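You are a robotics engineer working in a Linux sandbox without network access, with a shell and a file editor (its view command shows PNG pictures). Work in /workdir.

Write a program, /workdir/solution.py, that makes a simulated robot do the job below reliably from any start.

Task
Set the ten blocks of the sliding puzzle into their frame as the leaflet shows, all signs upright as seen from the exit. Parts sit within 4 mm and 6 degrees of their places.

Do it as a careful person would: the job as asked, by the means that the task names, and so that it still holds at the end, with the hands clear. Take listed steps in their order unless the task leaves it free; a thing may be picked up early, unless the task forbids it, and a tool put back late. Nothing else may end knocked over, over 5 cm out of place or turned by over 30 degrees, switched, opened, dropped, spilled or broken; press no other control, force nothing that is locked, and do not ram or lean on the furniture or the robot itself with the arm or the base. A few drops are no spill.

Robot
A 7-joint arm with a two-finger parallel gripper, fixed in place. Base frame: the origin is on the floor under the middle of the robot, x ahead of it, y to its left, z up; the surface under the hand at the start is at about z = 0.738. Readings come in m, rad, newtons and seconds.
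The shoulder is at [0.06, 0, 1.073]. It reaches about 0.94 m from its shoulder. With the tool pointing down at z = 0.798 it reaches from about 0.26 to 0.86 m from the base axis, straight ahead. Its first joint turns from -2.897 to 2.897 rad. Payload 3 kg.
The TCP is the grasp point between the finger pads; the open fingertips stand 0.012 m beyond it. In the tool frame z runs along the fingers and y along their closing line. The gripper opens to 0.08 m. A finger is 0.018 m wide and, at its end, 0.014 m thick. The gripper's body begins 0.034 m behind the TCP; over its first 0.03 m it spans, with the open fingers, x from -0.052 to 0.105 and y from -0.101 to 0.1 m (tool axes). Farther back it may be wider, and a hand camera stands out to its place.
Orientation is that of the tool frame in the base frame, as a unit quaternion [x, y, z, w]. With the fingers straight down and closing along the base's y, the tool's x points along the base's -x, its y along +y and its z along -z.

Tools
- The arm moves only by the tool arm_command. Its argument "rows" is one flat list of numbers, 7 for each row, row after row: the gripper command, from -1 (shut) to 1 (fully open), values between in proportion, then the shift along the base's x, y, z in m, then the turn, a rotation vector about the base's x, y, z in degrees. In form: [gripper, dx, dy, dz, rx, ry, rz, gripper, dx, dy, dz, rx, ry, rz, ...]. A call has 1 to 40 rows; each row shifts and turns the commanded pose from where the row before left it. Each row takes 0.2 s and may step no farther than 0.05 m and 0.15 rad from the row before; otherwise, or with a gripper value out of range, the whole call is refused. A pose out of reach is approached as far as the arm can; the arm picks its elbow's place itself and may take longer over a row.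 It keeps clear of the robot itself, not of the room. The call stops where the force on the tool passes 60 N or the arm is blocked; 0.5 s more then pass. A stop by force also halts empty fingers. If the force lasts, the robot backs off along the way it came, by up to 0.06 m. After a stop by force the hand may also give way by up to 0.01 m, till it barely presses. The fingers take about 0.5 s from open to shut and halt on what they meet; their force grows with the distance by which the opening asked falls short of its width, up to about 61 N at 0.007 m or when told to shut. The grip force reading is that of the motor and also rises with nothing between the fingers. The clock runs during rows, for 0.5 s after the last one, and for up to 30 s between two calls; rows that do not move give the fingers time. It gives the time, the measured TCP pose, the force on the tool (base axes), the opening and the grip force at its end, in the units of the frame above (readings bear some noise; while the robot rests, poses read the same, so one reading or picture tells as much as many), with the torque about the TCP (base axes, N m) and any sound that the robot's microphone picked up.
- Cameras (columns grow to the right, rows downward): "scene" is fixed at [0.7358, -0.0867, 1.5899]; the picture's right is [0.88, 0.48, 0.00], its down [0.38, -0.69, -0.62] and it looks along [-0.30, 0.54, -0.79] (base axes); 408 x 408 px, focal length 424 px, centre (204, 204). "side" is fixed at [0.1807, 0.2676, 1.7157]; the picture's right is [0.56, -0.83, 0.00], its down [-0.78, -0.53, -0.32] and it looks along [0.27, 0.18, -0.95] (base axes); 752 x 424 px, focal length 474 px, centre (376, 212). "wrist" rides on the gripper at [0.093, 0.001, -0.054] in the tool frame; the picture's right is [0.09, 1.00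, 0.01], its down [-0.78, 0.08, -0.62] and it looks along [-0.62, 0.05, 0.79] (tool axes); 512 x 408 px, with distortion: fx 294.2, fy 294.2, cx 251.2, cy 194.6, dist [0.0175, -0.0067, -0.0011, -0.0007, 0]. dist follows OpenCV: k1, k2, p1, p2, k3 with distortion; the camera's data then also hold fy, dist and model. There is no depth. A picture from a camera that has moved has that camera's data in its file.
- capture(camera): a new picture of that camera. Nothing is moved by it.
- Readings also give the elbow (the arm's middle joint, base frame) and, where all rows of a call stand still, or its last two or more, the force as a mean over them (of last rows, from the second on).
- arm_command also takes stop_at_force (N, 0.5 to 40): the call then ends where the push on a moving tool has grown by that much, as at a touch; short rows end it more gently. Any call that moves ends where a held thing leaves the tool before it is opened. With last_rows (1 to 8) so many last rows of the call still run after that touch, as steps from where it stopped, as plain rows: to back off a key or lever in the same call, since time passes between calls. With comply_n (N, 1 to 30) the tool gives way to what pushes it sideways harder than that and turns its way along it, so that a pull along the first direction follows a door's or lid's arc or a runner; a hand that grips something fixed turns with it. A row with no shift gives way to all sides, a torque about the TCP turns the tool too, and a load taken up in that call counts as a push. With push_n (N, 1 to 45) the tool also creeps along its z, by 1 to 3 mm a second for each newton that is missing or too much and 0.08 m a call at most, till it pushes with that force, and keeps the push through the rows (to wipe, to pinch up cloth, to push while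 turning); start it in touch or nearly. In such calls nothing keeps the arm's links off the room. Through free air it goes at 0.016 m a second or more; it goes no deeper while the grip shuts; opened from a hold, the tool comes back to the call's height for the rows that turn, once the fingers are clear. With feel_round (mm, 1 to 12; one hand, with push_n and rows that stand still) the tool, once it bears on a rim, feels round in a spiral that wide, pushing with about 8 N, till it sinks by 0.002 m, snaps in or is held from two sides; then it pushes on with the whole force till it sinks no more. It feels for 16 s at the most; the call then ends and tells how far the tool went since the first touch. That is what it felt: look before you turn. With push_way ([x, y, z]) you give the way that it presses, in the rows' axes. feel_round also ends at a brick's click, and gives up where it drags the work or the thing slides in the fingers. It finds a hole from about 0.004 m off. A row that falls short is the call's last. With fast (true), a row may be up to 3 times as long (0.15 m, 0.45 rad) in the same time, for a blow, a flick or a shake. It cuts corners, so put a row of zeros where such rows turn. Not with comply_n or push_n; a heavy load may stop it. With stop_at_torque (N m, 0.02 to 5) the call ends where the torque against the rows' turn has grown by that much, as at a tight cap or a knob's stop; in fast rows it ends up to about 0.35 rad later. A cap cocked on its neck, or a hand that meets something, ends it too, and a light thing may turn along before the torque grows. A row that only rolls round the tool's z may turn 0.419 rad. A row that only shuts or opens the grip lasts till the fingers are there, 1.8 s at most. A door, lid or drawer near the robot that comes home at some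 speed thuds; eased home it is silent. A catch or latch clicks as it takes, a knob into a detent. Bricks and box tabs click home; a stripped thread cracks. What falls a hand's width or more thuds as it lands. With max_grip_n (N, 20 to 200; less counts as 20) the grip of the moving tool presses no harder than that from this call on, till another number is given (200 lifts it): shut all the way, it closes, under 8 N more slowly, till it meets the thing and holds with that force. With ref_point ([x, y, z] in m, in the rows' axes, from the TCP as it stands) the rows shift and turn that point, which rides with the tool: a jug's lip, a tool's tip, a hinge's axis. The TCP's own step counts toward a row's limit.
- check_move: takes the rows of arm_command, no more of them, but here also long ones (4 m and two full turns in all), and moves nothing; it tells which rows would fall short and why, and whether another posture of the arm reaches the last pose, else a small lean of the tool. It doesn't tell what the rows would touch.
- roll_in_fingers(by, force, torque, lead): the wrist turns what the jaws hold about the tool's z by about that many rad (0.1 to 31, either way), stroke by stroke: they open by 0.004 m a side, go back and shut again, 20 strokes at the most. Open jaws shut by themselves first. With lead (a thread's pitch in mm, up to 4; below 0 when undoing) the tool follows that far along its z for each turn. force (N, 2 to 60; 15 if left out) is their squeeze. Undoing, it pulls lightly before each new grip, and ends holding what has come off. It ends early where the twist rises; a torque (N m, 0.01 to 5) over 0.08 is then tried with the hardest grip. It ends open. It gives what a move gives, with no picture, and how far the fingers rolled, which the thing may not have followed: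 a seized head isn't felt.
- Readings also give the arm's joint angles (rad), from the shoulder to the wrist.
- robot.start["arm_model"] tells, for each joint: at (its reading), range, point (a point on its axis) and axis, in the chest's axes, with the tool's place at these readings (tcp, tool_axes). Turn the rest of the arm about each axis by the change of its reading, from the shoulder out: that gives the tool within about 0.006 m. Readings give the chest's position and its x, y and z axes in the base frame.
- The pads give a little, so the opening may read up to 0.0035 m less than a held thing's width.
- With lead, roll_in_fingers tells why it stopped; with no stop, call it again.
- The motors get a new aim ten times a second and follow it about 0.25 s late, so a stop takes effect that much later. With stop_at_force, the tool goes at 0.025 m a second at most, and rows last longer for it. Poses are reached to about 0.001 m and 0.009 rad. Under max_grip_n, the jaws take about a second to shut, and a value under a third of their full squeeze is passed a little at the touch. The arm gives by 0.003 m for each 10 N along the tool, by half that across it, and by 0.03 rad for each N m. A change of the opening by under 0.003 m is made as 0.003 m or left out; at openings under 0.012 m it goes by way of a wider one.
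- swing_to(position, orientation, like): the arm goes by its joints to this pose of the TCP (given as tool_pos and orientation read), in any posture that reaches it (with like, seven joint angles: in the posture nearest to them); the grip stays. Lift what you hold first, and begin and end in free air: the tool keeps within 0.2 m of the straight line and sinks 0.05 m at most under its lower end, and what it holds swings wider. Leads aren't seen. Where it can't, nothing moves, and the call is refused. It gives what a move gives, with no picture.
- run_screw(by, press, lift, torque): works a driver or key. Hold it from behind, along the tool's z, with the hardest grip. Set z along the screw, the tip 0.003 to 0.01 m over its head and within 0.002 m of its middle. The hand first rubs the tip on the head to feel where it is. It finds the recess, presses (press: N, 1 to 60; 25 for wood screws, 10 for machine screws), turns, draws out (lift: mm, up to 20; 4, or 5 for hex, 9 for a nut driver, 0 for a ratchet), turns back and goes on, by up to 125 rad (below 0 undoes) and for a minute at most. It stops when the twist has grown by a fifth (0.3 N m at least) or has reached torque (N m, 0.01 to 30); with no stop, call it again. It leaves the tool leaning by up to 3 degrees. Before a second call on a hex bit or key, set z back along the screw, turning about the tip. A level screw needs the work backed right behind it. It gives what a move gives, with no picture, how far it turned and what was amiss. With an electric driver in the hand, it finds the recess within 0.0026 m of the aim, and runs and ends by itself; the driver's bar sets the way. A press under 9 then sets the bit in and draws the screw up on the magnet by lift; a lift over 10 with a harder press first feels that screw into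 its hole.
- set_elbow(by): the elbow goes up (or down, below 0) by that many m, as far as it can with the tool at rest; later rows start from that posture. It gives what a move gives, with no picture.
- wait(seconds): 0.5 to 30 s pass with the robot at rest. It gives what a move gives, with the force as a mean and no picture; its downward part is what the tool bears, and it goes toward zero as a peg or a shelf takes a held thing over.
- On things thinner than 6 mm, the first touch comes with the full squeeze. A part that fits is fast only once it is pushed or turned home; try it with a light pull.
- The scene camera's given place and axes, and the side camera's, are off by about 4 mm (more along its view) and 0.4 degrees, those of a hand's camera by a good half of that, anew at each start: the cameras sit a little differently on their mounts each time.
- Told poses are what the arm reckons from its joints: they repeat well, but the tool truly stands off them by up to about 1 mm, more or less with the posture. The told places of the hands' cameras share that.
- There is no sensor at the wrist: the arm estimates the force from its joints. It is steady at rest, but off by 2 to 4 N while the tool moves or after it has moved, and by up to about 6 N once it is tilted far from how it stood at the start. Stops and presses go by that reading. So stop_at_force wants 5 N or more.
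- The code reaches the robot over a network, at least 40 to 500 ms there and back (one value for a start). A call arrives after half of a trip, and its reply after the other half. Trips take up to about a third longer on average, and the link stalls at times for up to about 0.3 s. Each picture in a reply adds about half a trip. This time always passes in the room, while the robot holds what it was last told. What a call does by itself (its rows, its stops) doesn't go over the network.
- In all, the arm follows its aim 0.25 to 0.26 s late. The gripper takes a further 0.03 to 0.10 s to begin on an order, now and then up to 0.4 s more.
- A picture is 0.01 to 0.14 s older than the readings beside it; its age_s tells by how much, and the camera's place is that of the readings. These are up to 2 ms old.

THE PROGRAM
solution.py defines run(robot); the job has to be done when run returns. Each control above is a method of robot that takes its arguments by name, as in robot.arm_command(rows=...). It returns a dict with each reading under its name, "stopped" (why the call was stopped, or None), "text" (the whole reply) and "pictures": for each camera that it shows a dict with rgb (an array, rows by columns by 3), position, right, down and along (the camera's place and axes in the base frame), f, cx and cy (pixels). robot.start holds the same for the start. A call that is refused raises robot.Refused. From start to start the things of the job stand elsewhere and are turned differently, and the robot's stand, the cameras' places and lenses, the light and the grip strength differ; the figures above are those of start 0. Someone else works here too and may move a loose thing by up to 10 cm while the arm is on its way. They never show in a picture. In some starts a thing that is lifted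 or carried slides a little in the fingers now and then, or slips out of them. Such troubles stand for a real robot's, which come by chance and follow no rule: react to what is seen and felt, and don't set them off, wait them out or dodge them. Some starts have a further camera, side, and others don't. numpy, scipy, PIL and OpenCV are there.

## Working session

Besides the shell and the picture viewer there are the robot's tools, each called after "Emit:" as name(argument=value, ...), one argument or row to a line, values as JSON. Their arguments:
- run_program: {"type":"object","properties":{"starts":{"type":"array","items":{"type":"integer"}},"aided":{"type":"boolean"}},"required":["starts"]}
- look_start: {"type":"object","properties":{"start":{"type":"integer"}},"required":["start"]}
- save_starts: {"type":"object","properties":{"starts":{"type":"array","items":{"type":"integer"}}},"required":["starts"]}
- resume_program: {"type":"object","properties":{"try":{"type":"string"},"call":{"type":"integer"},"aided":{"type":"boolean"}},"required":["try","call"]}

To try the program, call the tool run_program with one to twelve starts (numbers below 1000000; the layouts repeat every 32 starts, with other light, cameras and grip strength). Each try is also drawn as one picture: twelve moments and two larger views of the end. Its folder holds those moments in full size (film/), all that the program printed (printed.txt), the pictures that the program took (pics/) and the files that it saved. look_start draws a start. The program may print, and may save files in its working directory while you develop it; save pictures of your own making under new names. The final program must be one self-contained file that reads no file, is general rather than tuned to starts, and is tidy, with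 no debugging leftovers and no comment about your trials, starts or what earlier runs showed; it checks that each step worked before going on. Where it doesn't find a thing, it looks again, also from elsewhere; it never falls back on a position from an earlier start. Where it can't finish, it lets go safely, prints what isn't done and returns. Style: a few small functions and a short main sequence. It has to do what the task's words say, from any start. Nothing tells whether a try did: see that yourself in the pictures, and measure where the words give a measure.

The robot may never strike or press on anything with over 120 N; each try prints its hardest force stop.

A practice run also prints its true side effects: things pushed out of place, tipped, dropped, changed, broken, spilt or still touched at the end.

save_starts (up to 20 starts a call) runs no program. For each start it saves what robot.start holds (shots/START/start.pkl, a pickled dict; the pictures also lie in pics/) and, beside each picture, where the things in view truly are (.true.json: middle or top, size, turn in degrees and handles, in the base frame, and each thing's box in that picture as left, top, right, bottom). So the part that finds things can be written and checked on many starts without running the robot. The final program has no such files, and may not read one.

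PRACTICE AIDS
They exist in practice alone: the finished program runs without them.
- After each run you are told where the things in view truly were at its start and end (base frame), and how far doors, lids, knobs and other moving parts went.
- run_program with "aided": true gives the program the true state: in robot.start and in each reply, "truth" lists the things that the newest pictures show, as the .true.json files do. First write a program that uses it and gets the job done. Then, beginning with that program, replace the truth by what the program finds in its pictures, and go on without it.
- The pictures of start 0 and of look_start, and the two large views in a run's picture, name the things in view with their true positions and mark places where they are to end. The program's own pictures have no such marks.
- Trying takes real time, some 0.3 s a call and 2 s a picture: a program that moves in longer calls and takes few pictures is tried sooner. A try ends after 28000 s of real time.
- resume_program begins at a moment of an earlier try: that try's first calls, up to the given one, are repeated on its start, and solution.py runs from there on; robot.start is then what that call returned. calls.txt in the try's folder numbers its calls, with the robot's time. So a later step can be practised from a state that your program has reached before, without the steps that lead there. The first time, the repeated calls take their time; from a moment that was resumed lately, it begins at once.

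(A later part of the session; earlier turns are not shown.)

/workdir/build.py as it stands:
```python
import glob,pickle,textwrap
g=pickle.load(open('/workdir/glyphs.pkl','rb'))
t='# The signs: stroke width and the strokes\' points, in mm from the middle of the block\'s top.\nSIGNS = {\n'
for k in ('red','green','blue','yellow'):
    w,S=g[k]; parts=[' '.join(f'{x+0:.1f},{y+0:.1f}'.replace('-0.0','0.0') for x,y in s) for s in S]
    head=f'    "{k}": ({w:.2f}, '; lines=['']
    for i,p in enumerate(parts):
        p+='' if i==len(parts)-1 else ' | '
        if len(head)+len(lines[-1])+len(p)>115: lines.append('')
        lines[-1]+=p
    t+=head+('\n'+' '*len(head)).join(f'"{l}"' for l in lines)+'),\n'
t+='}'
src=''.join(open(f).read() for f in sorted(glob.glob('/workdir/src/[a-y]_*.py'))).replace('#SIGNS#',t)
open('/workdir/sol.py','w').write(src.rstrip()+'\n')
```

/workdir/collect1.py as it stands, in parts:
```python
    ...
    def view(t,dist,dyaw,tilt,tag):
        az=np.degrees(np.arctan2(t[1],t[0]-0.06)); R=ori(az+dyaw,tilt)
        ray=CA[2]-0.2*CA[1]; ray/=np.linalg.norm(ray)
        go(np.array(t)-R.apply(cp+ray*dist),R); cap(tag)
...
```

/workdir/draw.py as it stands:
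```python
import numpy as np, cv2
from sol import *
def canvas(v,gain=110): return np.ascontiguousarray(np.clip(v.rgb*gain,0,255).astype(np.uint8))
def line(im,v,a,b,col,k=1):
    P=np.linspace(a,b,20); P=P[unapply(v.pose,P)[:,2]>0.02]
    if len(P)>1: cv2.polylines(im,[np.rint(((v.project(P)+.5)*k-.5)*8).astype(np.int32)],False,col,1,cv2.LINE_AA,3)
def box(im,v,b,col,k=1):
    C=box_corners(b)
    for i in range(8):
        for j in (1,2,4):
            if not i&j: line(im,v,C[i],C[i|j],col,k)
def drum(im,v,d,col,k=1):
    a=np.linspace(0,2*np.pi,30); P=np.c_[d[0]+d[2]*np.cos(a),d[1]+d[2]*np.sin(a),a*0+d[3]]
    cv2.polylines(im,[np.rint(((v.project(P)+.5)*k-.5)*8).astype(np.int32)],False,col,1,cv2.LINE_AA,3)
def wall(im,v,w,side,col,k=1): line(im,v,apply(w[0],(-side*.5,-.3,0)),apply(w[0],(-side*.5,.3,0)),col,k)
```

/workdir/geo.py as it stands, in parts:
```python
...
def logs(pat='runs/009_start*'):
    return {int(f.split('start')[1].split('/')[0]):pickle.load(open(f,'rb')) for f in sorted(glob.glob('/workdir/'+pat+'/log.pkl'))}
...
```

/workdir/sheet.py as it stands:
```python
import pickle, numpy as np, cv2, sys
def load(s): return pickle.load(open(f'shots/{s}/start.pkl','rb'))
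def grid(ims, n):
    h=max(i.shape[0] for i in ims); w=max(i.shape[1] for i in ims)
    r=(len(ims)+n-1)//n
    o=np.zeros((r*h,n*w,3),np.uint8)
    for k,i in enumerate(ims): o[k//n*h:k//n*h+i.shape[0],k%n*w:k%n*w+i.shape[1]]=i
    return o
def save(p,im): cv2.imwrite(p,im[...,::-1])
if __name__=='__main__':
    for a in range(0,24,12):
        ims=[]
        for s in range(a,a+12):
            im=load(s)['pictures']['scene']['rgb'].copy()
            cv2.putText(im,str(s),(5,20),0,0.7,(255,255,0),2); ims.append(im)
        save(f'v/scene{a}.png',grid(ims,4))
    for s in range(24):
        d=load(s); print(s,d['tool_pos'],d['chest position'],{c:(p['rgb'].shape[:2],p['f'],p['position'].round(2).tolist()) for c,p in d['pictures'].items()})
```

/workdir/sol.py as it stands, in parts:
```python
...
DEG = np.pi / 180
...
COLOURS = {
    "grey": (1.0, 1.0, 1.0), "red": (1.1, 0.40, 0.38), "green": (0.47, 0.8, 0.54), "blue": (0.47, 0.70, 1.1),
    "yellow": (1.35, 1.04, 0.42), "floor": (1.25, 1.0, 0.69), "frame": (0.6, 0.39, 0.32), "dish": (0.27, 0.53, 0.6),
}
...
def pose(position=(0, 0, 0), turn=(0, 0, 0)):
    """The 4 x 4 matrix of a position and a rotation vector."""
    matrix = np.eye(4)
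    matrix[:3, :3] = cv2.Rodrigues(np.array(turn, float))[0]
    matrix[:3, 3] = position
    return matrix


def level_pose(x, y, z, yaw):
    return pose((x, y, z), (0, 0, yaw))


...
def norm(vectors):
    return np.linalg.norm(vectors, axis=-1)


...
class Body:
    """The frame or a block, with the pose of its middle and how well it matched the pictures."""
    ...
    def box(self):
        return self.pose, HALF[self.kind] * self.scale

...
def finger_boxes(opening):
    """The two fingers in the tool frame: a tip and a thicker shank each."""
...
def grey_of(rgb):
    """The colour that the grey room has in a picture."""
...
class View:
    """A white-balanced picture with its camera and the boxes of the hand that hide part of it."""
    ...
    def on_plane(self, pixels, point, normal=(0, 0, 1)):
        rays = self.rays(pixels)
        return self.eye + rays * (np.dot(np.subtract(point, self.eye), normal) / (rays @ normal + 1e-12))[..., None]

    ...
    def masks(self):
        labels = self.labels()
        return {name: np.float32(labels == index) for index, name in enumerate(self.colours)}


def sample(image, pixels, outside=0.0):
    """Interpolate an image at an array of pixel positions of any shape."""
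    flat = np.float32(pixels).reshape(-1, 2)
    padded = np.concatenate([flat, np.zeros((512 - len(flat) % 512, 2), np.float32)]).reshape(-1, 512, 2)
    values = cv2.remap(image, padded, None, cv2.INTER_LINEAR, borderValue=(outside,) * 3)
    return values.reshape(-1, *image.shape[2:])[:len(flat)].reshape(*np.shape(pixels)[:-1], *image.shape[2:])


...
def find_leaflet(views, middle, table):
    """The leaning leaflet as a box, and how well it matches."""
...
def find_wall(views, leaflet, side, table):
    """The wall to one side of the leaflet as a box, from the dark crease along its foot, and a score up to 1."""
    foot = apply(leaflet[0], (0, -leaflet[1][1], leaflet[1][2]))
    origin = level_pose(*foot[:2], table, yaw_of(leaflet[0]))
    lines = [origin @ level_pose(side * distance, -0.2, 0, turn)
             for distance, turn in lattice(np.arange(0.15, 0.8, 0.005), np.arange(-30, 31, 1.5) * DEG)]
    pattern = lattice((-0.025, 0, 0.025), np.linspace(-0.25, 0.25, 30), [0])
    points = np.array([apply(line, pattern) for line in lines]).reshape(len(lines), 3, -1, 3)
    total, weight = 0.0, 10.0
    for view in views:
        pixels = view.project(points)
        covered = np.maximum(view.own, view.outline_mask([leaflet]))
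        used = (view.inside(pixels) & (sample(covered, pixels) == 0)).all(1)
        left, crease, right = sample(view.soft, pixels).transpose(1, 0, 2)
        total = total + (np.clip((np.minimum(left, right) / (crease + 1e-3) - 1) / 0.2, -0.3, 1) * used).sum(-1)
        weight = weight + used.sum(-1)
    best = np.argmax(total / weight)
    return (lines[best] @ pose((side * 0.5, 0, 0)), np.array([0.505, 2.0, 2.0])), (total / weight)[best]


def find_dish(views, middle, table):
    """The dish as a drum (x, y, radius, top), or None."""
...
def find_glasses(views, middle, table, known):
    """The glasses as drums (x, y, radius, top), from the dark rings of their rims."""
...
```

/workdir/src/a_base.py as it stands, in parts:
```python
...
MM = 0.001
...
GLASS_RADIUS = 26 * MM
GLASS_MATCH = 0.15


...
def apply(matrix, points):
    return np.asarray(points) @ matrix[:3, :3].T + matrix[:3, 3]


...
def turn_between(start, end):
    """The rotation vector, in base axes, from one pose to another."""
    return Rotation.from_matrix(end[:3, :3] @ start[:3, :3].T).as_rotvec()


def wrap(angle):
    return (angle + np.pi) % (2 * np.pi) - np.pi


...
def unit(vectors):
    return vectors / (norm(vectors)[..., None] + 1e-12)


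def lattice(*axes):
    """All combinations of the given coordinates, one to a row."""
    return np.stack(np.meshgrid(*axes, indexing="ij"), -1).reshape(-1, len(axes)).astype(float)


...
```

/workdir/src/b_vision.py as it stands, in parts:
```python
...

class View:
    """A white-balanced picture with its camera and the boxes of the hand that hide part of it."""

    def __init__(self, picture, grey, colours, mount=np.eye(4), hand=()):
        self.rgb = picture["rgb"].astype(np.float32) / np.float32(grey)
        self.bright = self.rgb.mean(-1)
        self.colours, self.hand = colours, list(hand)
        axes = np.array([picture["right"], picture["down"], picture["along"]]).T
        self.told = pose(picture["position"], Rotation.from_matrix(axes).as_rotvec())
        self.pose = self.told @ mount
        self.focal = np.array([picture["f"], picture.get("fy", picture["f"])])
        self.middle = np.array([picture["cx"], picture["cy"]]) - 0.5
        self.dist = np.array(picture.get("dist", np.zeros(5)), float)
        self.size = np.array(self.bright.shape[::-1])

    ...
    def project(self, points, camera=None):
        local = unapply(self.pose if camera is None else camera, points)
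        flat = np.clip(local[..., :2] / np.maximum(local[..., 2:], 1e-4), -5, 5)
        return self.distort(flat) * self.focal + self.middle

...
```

View /workdir/v/a.png

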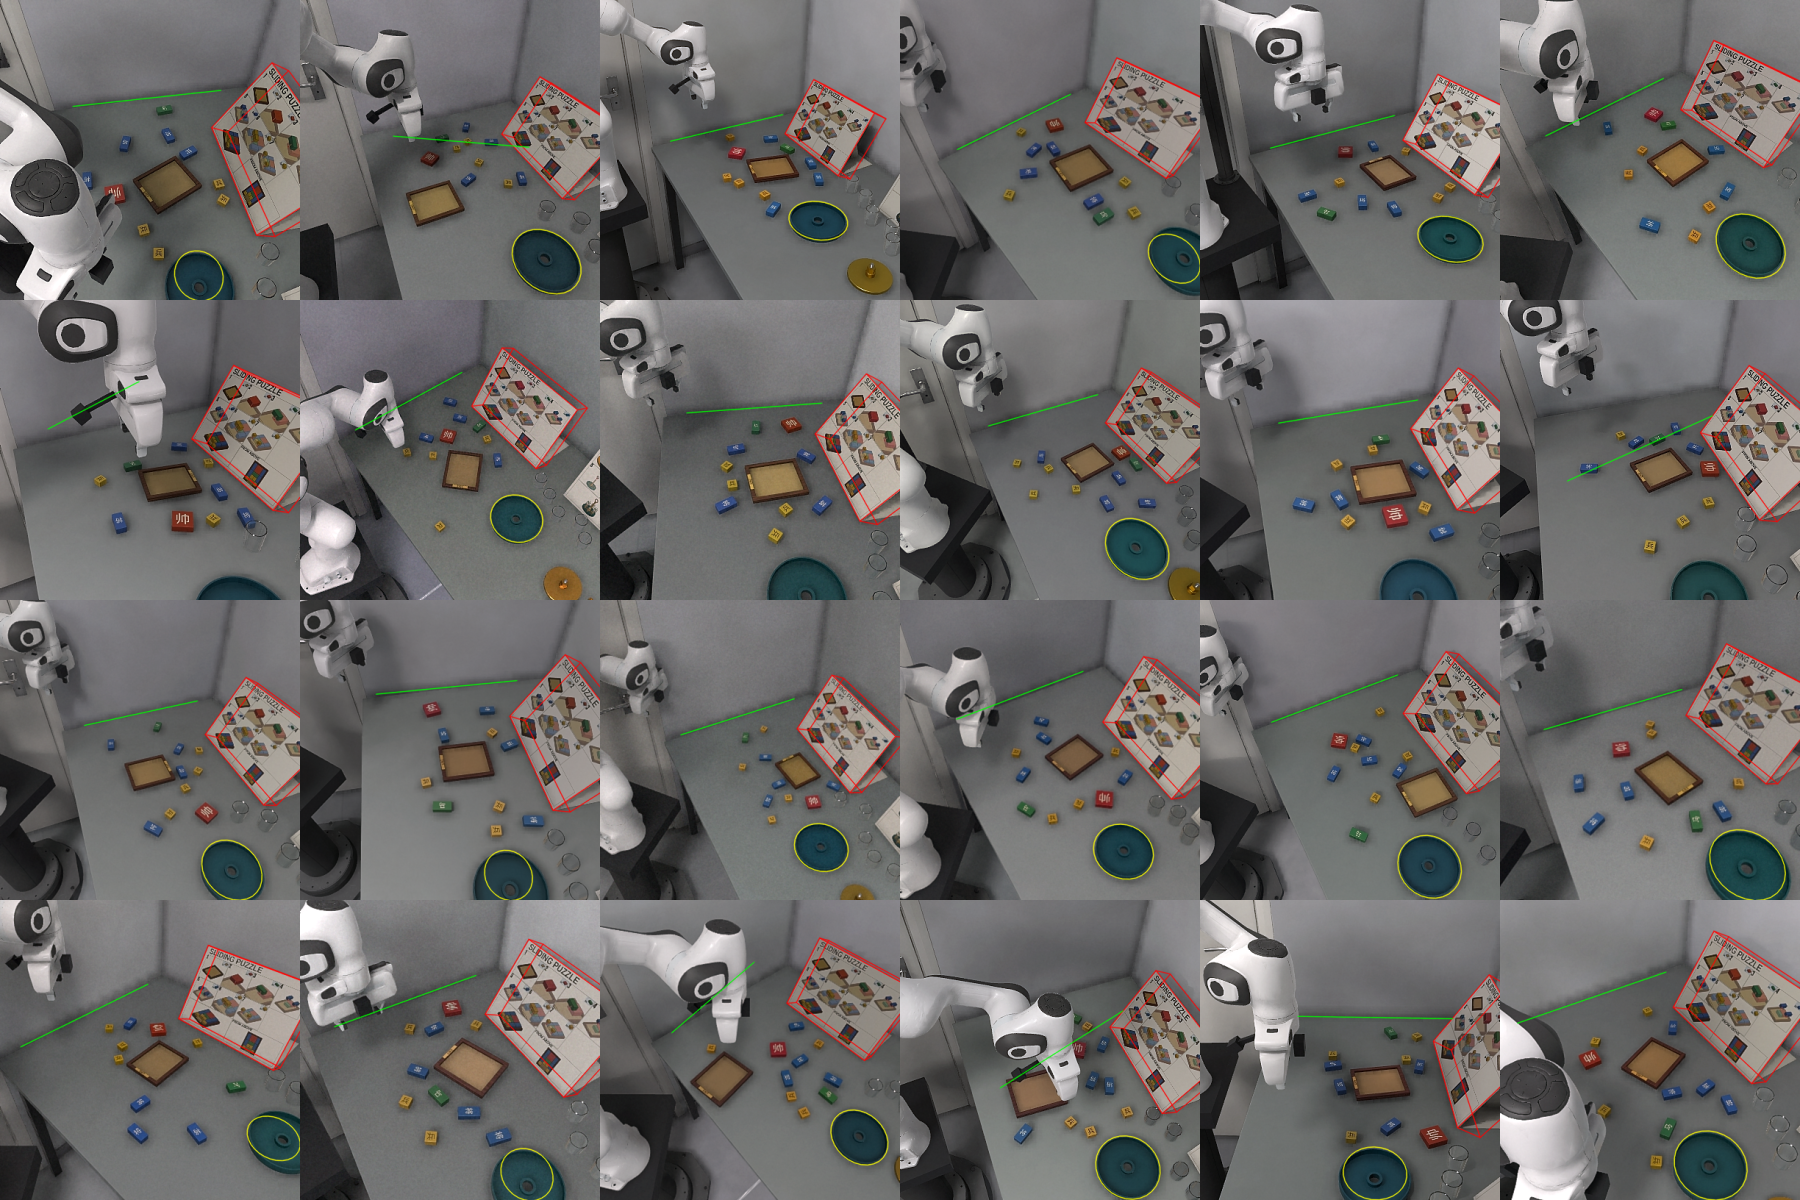

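View /workdir/v/b.png

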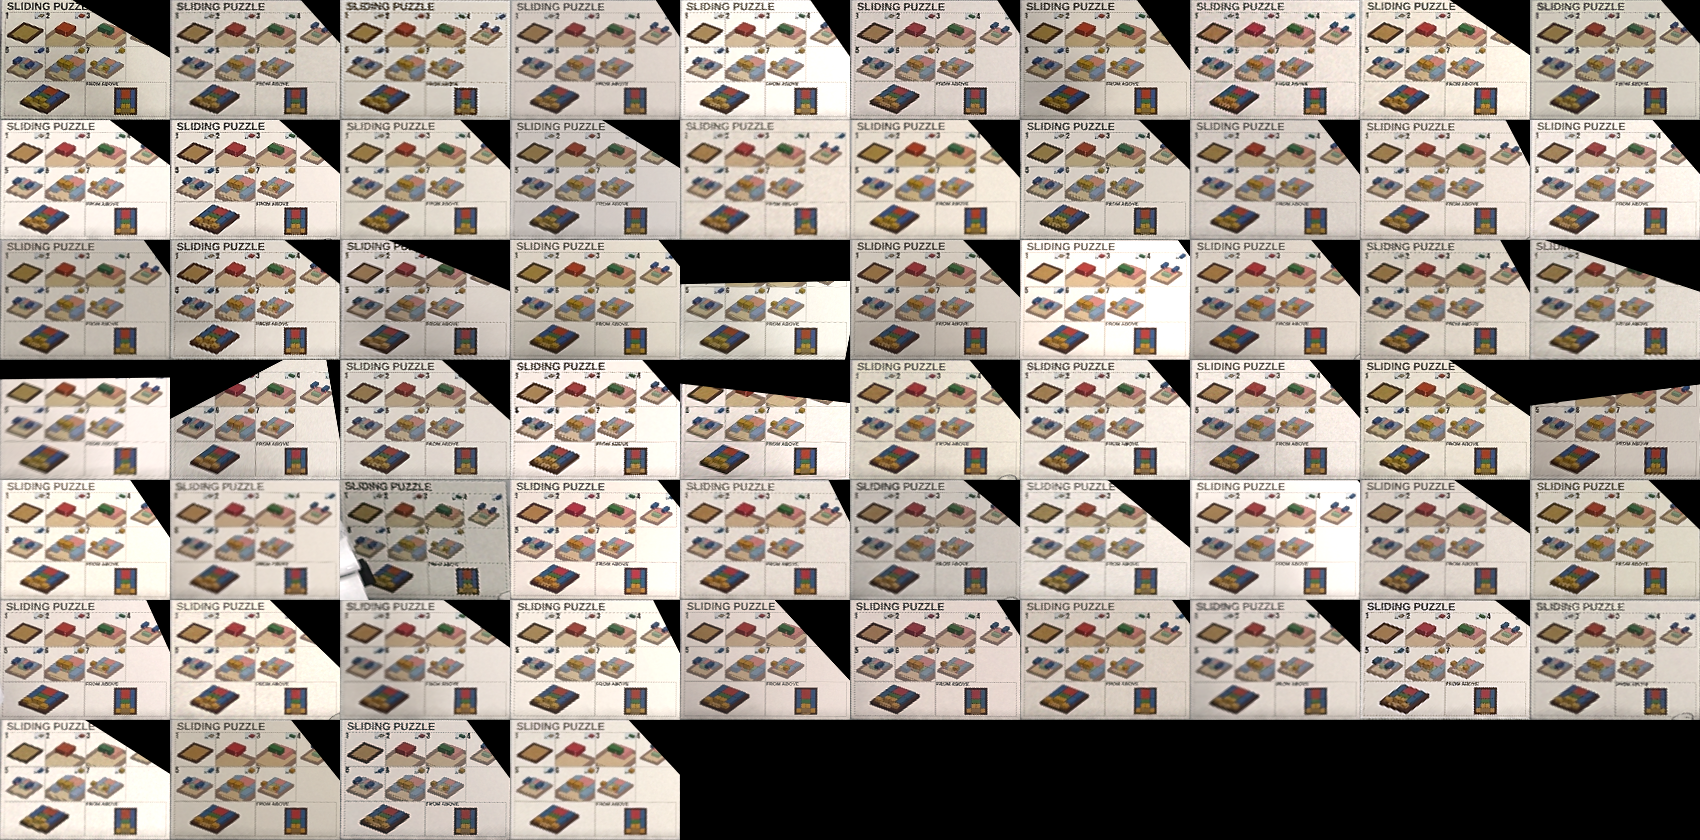

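```bash
cd /workdir && python3 - <<'EOF'
p='/workdir/src/c_room.py'; s=open(p).read()
s=s.replace('''        total = total + (np.clip((np.minimum(left, right) / (crease + 1e-3) - 1) / 0.2, -0.3, 1) * used).sum(-1)
''','''        depth = np.clip((np.minimum(left, right) / (crease + 1e-3) - 1) / 0.08, -0.3, 1)
        total = total + (depth * used * sample(view.masks["grey"], pixels[:, 1])).sum(-1)
''')
open(p,'w').write(s)
EOF
python3 build.py
cat > t_room2.py <<'EOF'
import time, numpy as np, pickle
from geo import logs
from sheet import grid,save
from sol import *
import draw
np.set_printoptions(suppress=True,precision=3,linewidth=200)
CAL=pickle.load(open('cal.pkl','rb')); ims=[]
for s,(log,mv,st) in logs().items():
    T=st['truth']; F=[t for t in T if 'frame' in t['name']][0]; z=F['foot_top_z'][0]; m,fp,sc,grey=CAL[s]
    def mk(l):
        o=l[3]; tool=pose(o['tool_pos'],Rotation.from_quat(o['orientation']).as_rotvec())
        return View(l[1],grey,dict(COLOURS),m,[(tool@mm,h) for mm,h in finger_boxes(o['gripper_width'])])
    boxes=[Body(t['name'].split()[1],level_pose(*t['centre'],t['yaw']*DEG),sc).box for t in T if 'block' in t['name']]+[Body('frame',fp,sc).box]
    p=st['pictures']['scene']; S=View(p,grey_of(p['rgb']),dict(COLOURS)); W=[mk(l) for l in log[:4]]
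    mid=S.on_plane(S.middle,(0,0,z)); t0=time.time()
    lf,ls=find_leaflet([S,W[0]],mid,z); w,ws=find_wall([S]+W,lf,-1,z); w2,ws2=find_wall([S]+W,lf,1,z); d=find_dish([S]+W,mid,z); t1=time.time()
    G=find_glasses(W,mid,z,boxes+[lf]); t2=time.time()
    TG=np.array([[*t['centre'][:2],t['foot_top_z'][1]] for l in log for t in l[2] if 'glass' in t['name'] and 'foot_top_z' in t and t['size'][0]<.06])
    print(s,'%.2f %.2f %.2f'%(ls,ws,ws2),np.array(d),'%.1f %.1f'%(t1-t0,t2-t1))
    for g in G:
        k=np.argmin(norm(TG[:,:2]-g[:2])) if len(TG) else None
        print('    %.2f'%g[4],(np.r_[g[:2],g[3]]-TG[k])*1000 if k is not None else '')
    for v in (W[2],W[3]):
        im=draw.canvas(v); draw.box(im,v,lf,(255,0,0)); draw.wall(im,v,w,-1,(0,255,0)); draw.drum(im,v,d,(255,255,0))
        for g in G: draw.drum(im,v,g,(255,0,255))
        ims.append(cv2.resize(im,(400,320),interpolation=cv2.INTER_AREA))
save('v/a.png',grid(ims,4))
EOF
python3 t_room2.py
```

```text
0 0.69 0.88 0.22 [0.735 0.164 0.087 0.76 ] 2.1 3.7
    0.46 [-3.257 -0.538  0.   ]
    0.42 [-4.007  0.212  0.   ]
    0.32 [-9.507  2.212  4.   ]
    0.28 [-171.507  -53.538  -10.   ]
    0.20 [-463.257  -19.288   -6.   ]
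    0.19 [-131.507  -57.288    6.   ]
    0.19 [ -7.757 -41.038   4.   ]
    0.19 [-210.257  -79.788    4.   ]
    0.18 [-181.507   -4.788    6.   ]
    0.17 [-169.507  -15.288   -4.   ]
10 0.72 0.37 0.24 [0.725 0.227 0.093 0.771] 1.8 3.8
    0.44 [-185.655  -79.894   -1.   ]
    0.44 [-10.905  -4.144  13.   ]
    0.19 [-49.655  -6.394   9.   ]
    0.17 [-140.905   54.606   13.   ]
    0.17 [-214.655   -9.144   13.   ]
    0.17 [-107.905 -120.644   13.   ]
    0.16 [-48.405 -20.394  11.   ]
    0.16 [-352.155  287.106    5.   ]
    0.15 [-215.655 -129.894   -3.   ]
13 0.69 0.86 0.23 [0.778 0.162 0.094 0.753] 1.8 4.1
    0.56 [ 6.673 -2.439 -5.   ]
    0.50 [-131.077 -112.189   -5.   ]
    0.47 [ 6.423 -3.439 -5.   ]
    0.29 [-13.577   1.561  11.   ]
    0.17 [-34.577   1.311  -5.   ]
    0.16 [-121.577 -141.939    9.   ]
    0.15 [-18.577 -47.189   7.   ]
19 0.67 0.73 0.23 [0.467 0.552 0.09  0.769] 2.0 3.8
    0.59 [-5.319 -3.814  7.   ]
    0.51 [-7.069 -3.564  9.   ]
    0.32 [ -28.319 -172.314   -3.   ]
    0.21 [27.931 66.436  1.   ]
    0.21 [-35.319 -33.814   7.   ]
    0.18 [-43.319 -26.064  11.   ]
    0.18 [ -33.319 -222.314    3.   ]
    0.18 [ -19.569 -117.314    1.   ]
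    0.18 [-51.569  11.186   1.   ]
    0.16 [ -77.069 -158.564    5.   ]
3 0.69 0.88 0.24 [0.795 0.261 0.073 0.76 ] 2.0 3.9
    0.57 [-1.493  0.558  2.   ]
    0.50 [-6.493  0.308  6.   ]
    0.44 [ -86.493 -119.692   -8.   ]
    0.18 [-118.993 -164.692    6.   ]
    0.18 [-47.743  -5.692   4.   ]
    0.17 [-717.743  145.558   -4.   ]
    0.16 [-255.243  439.308   -6.   ]
    0.15 [ -76.493 -165.942    4.   ]
    0.15 [ -90.493 -201.192    8.   ]
4 0.71 0.82 0.15 [0.501 0.579 0.089 0.764] 1.8 3.7
    0.18 [-401.247  -15.263   10.   ]
    0.17 [-106.247    5.987    2.   ]
    0.17 [ -67.497 -221.513   12.   ]
    0.17 [-451.247   57.237   -2.   ]
    0.16 [-163.747  -49.013   12.   ]
6 0.68 0.63 0.18 [ 0.646 -0.347  0.073  0.766] 1.8 3.7
    0.63 [-0.082  0.18   2.   ]
    0.17 [209.918 114.43   -6.   ]
    0.15 [ 69.918 435.18   -8.   ]
7 0.71 0.75 0.17 [ 0.69  -0.203  0.094  0.754] 1.8 3.9
    0.50 [ 1.37  -2.757 -1.   ]
    0.40 [-166.63    26.493   -3.   ]
    0.23 [-1.63   2.743  3.   ]
    0.19 [175.87  -74.757   9.   ]
    0.18 [-27.38  452.243  -5.   ]
    0.18 [-200.38    92.743   11.   ]
    0.18 [-115.38     5.243    5.   ]
    0.17 [ 82.62  -54.007   9.   ]
    0.17 [221.37  -75.257  -5.   ]
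    0.17 [-311.13   329.743    3.   ]
```

View /workdir/v/a.png

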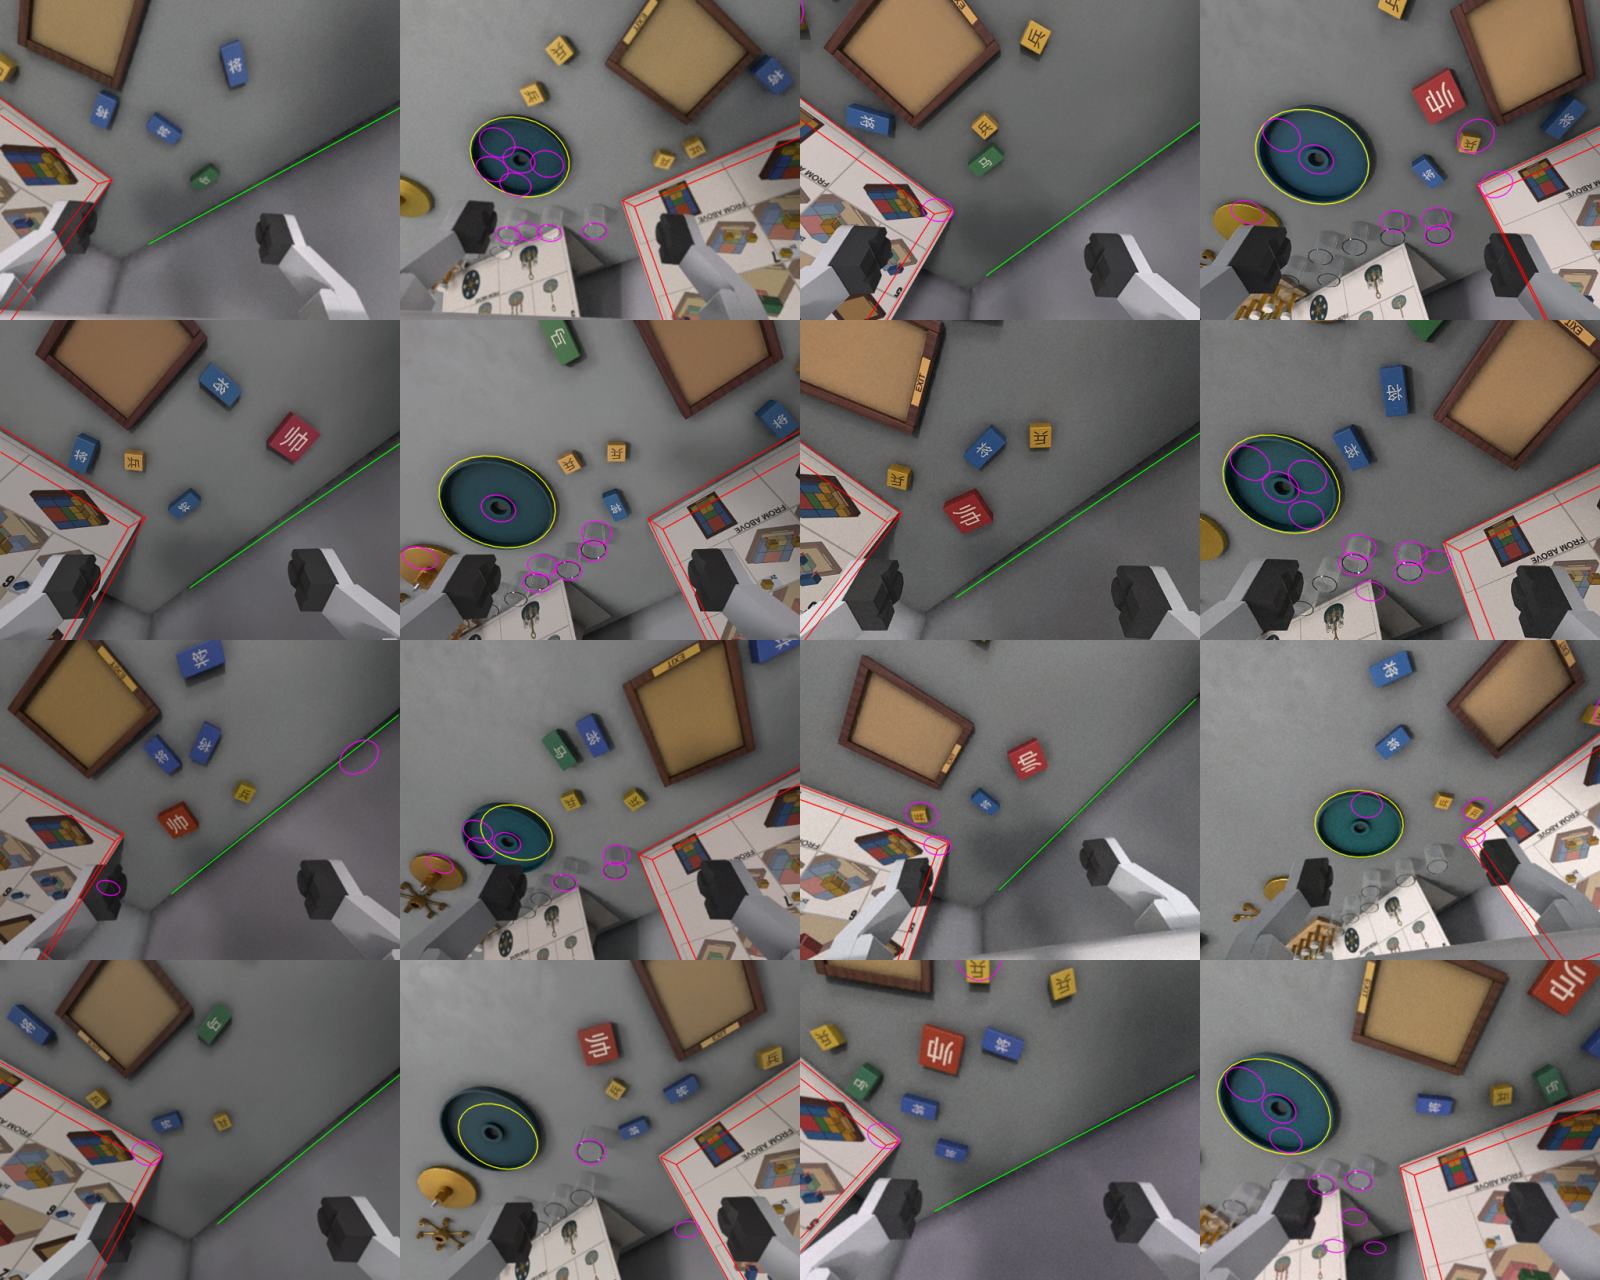

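```bash
cd /workdir && ls runs/009_start3/pics | head -8; python3 - <<'EOF'
from sheet import *
import numpy as np
from scipy.spatial.transform import Rotation as R
np.set_printoptions(suppress=True,precision=3,linewidth=200)
print(load(1)['arm_model'])
for s in range(0,24,2):
    d=load(s); w=d['pictures']['wrist']; r=R.from_quat(d['orientation']).inv()
    print(s,d['tool_pos'],d['chest position'],r.apply(w['position']-np.array(d['tool_pos'])),r.apply(w['along']),w['f'],w['rgb'].shape)
EOF
cat > src/d_arm.py <<'EOF'


# ---------------------------------------------------------------- the arm

def tool_pose(position, yaw, tilt=0.0):
    """Fingers down, with the camera looking along the yaw. A tilt above 0 lowers the camera's side."""
    return level_pose(*position, yaw) @ pose(turn=(0, np.pi - tilt, 0))


def bearing_of(point):
    return np.arctan2(point[1] - SHOULDER[1], point[0] - SHOULDER[0])


def posture_of(tool):
    """A tool pose as position, lean and yaw, the yaw counted the way round that the wrist can turn."""
    lean = unit(np.cross((0, 0, -1), tool[:3, 2])) * np.arccos(np.clip(-tool[2, 2], -1, 1))
    x, y = -(pose(turn=-lean) @ tool)[:2, 0]
    easiest = bearing_of(tool[:3, 3]) + WRIST_MIDDLE
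    return np.r_[tool[:3, 3], lean[:2], easiest + wrap(np.arctan2(y, x) - easiest)]


def poses_between(start, end, step, turn):
    """Evenly spaced tool poses after the start, up to the end."""
    first, last = posture_of(start), posture_of(end)
    count = int(max(norm(last[:3] - first[:3]) / step, norm(last[3:] - first[3:]) / turn)) + 1
    return [pose(row[:3], (*row[3:5], 0)) @ tool_pose((0, 0, 0), row[5])
            for row in np.linspace(first, last, count + 1)[1:]]


def wrist_of(tool):
    """The pose of the arm's wrist: x towards the shoulder, z along the tool."""
    behind, along = apply(tool, (0, 0, -0.21)), tool[:3, 2]
    aside = unit(np.cross(along, SHOULDER - behind))
    back = np.cross(aside, along)
    return np.r_[np.c_[back, aside, along, behind + 0.088 * back], [[0, 0, 0, 1]]]


def stretch_of(tool):
    return norm(wrist_of(tool)[:3, 3] - SHOULDER)


def in_reach(tool, spare=0.0):
    twist = posture_of(tool)[5] - bearing_of(tool[:3, 3]) - WRIST_MIDDLE
    return STRETCH[0] < stretch_of(tool) < STRETCH[1] and abs(twist) < WRIST_RANGE - spare


def surface_points(boxes, spacing):
    points = []
    for matrix, half in boxes:
        filled = lattice(*(np.linspace(-1, 1, int(2 * size / spacing) + 2) for size in half))
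        points.append(apply(matrix, filled[np.abs(filled).max(1) == 1] * half))
    return np.concatenate(points)


@functools.cache
def finger_points(opening):
    return surface_points(finger_boxes(opening), 0.01)


def rows_through(start, poses, opening):
    rows = []
    for before, after in zip([start, *poses], poses):
        rows += [opening / WIDEST * 2 - 1, *(after - before)[:3, 3], *turn_between(before, after) / DEG]
    return [float(number) for number in rows]


class Arm:
    """Moves the tool through poses, and keeps track of the pose and opening last asked for."""

    def __init__(self, robot):
        self.robot, self.reading = robot, robot.start
        self.aim, self.opening = self.tool, WIDEST
        self.camera = np.linalg.inv(self.tool) @ camera_pose(robot.start["pictures"]["wrist"])
        lens = self.camera @ pose((0, 0, -0.013)), np.array([0.018, 0.018, 0.016])
        self.shell = np.r_[surface_points([*((pose(at), np.array(half)) for at, half in HAND), lens], 0.02),
                           np.linspace(lens[0][:3, 3], (0.03, 0, -0.08), 5)]

    @property
    def tool(self):
        return pose(self.reading["tool_pos"], Rotation.from_quat(self.reading["orientation"]).as_rotvec())

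    @property
    def width(self):
        return self.reading["gripper_width"]

    def bulk(self, tool):
        """Points on the hand, its camera and the wrist, without the fingers."""
        return np.r_[apply(tool, self.shell), apply(wrist_of(tool), lattice(*FOREARM))]

    def can_follow(self, poses):
        steps = [step for pair in zip([self.aim, *poses], poses) for step in poses_between(*pair, 0.3, 0.7)]
        try:
            return "would fall short" not in self.robot.check_move(rows=rows_through(self.aim, steps, self.opening))
        except self.robot.Refused:
            return False

    def follow(self, poses, step=0.03, **options):
        """Move through the poses in rows of the given length. Tells whether the tool got there."""
        steps = [at for pair in zip([self.aim, *poses], poses) for at in poses_between(*pair, step, 0.11)]
        for first in range(0, len(steps), 40):
            some = steps[first:first + 40]
            self.reading = self.robot.arm_command(rows=rows_through(self.aim, some, self.opening), **options)
            short = norm((self.tool - some[-1])[:3, 3]) > 3 * MM or norm(turn_between(self.tool, some[-1])) > 0.03
            if self.reading["stopped"] or short:
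                self.aim = self.tool
                return False
            self.aim = some[-1]
        return True

    def feel(self, poses, step=2 * MM, force=8):
        """Move gently, and stop at a touch."""
        return self.follow(poses, step, stop_at_force=force)

    def set_fingers(self, opening):
        self.opening = min(opening, WIDEST)
        self.follow([self.aim], max_grip_n=GRIP_FORCE)
EOF
python3 - <<'EOF'
p='/workdir/src/a_base.py'; s=open(p).read()
s=s.replace('''GLASS_MATCH = 0.15
''','''GLASS_HEIGHT = 56 * MM
GLASS_MATCH = 0.3

# The robot. The hand's boxes (middle, half sizes) are in the tool frame, the forearm's corners in the wrist's.
SHOULDER = np.array([0.06, 0.0, 1.073])
ROUGH_TABLE = 0.738
STRETCH = (0.27, 0.709)
WRIST_MIDDLE = 45 * DEG
WRIST_RANGE = 162 * DEG
WIDEST = 0.08
GRIP_FORCE = 30
HAND = [((0, 0, -0.047), (0.022, 0.103, 0.014)), ((0, 0, -0.08), (0.032, 0.103, 0.022)),
        ((-0.036, 0, -0.068), (0.017, 0.025, 0.03)), ((0, 0, -0.135), (0.07, 0.07, 0.025)),
        ((0, 0, -0.23), (0.05, 0.05, 0.07))]
FOREARM = ((-0.045, 0.12), (-0.06, 0.13), (-0.05, 0.05))
''')
open(p,'w').write(s)
p='/workdir/src/b_vision.py'; s=open(p).read()
s=s.replace('''class View:
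''','''def camera_pose(picture):
    axes = np.array([picture["right"], picture["down"], picture["along"]]).T
    return pose(picture["position"], Rotation.from_matrix(axes).as_rotvec())


class View:
''').replace('''        axes = np.array([picture["right"], picture["down"], picture["along"]]).T
        self.told = pose(picture["position"], Rotation.from_matrix(axes).as_rotvec())
''','''        self.told = camera_pose(picture)
''')
open(p,'w').write(s)
EOF
python3 build.py; python3 - <<'EOF'
from sheet import *
from sol import *
import draw,types
ims=[]
for s,c in [(1,'scene'),(2,'scene'),(6,'scene'),(22,'scene'),(4,'scene'),(20,'scene'),(0,'side'),(1,'side'),(21,'side')]:
    st=load(s); arm=Arm(types.SimpleNamespace(start=st)); p=st['pictures'][c]; v=View(p,grey_of(p['rgb']),COLOURS)
    k=2; im=cv2.resize(draw.canvas(v,100),None,fx=k,fy=k,interpolation=cv2.INTER_CUBIC)
    for at,h in HAND: draw.box(im,v,(arm.tool@pose(at),np.array(h)),(255,0,0),k)
    for m,h in finger_boxes(.08): draw.box(im,v,(arm.tool@m,h),(255,255,0),k)
    draw.box(im,v,(arm.tool@arm.camera@pose((0,0,-.013)),np.array([.018,.018,.016])),(0,255,0),k)
    F=np.array(FOREARM); draw.box(im,v,(wrist_of(arm.tool)@pose(F.mean(1)),np.ptp(F,axis=1)/2),(0,255,255),k)
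    u=(v.project(apply(arm.tool,(0.05,0,-.13)))*k).astype(int); im=np.pad(im,((600,600),(600,600),(0,0)))
    u=np.clip(u,-200,1500); ims.append(im[u[1]+350:u[1]+850,u[0]+350:u[0]+850])
save('v/a.png',grid(ims,3))
EOF
```

```text
000_scene.json
000_scene.png
000_side.json
000_side.png
000_wrist.json
000_wrist.png
002_wrist.json
002_wrist.png
{'at': [0.57997, -0.05009, 0.01431, 2.35794, 0.0007, 0.83392, 0.59324], 'range': [[-2.86234, 2.86234], [-1.72788, 1.72788], [-2.86234, 2.86234], [0.10472, 3.03687], [-2.86234, 2.86234], [-0.57596, 3.12414], [-3.64774, 2.07694]], 'point': [[0.06, 0.0, 0.0], [0.06, 0.0, 0.0], [0.0467, -0.0087, 0.3156], [0.115, 0.0374, 0.3197], [0.3967, 0.2275, 0.1227], [0.3967, 0.2275, 0.1227], [0.4696, 0.2767, 0.0157]], 'axis': [[0.0, 0.0, 1.0], [-0.548, 0.8365, 0.0], [-0.0419, -0.0275, 0.9987], [-0.5598, 0.8286, -0.0007], [0.6138, 0.4141, -0.6721], [-0.5594, 0.8289, -0.0002], [0.0, -0.0003, -1.0]], 'slides': [False, False, False, False, False, False, False], 'tcp': [0.4696, 0.2767, -0.0843], 'tool_axes': [[-1.0, -0.0004, 0.0], [-0.0004, 1.0, -0.0003], [0.0, -0.0003, -1.0]]}
0 [0.5524, 0.0108, 1.0213] [-0.0001, -0.0, 1.073] [ 0.092  0.001 -0.055] [-0.617  0.048  0.786] 294.2 (408, 512, 3)
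2 [0.4463, -0.0138, 1.0336] [-0.0002, -0.0, 1.073] [ 0.088 -0.004 -0.051] [-0.518  0.     0.855] 300.5 (408, 512, 3)
4 [0.1438, 0.3604, 1.0687] [-0.0, -0.0001, 1.073] [ 0.093 -0.005 -0.055] [-0.627  0.043  0.778] 272.7 (408, 512, 3)
6 [0.5192, -0.0737, 1.0175] [0.0001, -0.0001, 1.0729] [ 0.081  0.001 -0.049] [-0.552 -0.065  0.831] 282.6 (408, 512, 3)
8 [0.0815, 0.4216, 0.9961] [0.0, 0.0001, 1.073] [ 0.082 -0.003 -0.05 ] [-0.541  0.006  0.841] 351.8 (408, 512, 3)
10 [0.096, 0.3823, 1.0293] [-0.0001, 0.0001, 1.073] [ 0.085  0.001 -0.049] [-0.575  0.051  0.816] 298.8 (408, 512, 3)
12 [0.0892, 0.4274, 0.9943] [-0.0001, -0.0001, 1.0731] [ 0.086 -0.003 -0.053] [-0.631  0.052  0.774] 277.8 (408, 512, 3)
14 [-0.0301, 0.4094, 1.0202] [-0.0001, -0.0002, 1.0728] [ 0.086  0.006 -0.051] [-0.595  0.053  0.802] 332.3 (408, 512, 3)
16 [0.0061, 0.4105, 0.9979] [-0.0002, 0.0001, 1.073] [ 0.083  0.001 -0.051] [-0.54  -0.006  0.842] 335.3 (408, 512, 3)
18 [0.2021, 0.5164, 1.0359] [0.0, -0.0, 1.0729] [ 0.087 -0.002 -0.052] [-0.511 -0.024  0.86 ] 357.6 (408, 512, 3)
20 [0.3886, 0.2711, 1.0531] [0.0, 0.0, 1.0729] [ 0.083 -0.005 -0.051] [-0.626 -0.041  0.778] 291.5 (408, 512, 3)
22 [0.4083, -0.262, 1.0063] [0.0001, 0.0001, 1.0731] [ 0.088  0.001 -0.051] [-0.521 -0.051  0.852] 312.3 (408, 512, 3)
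```

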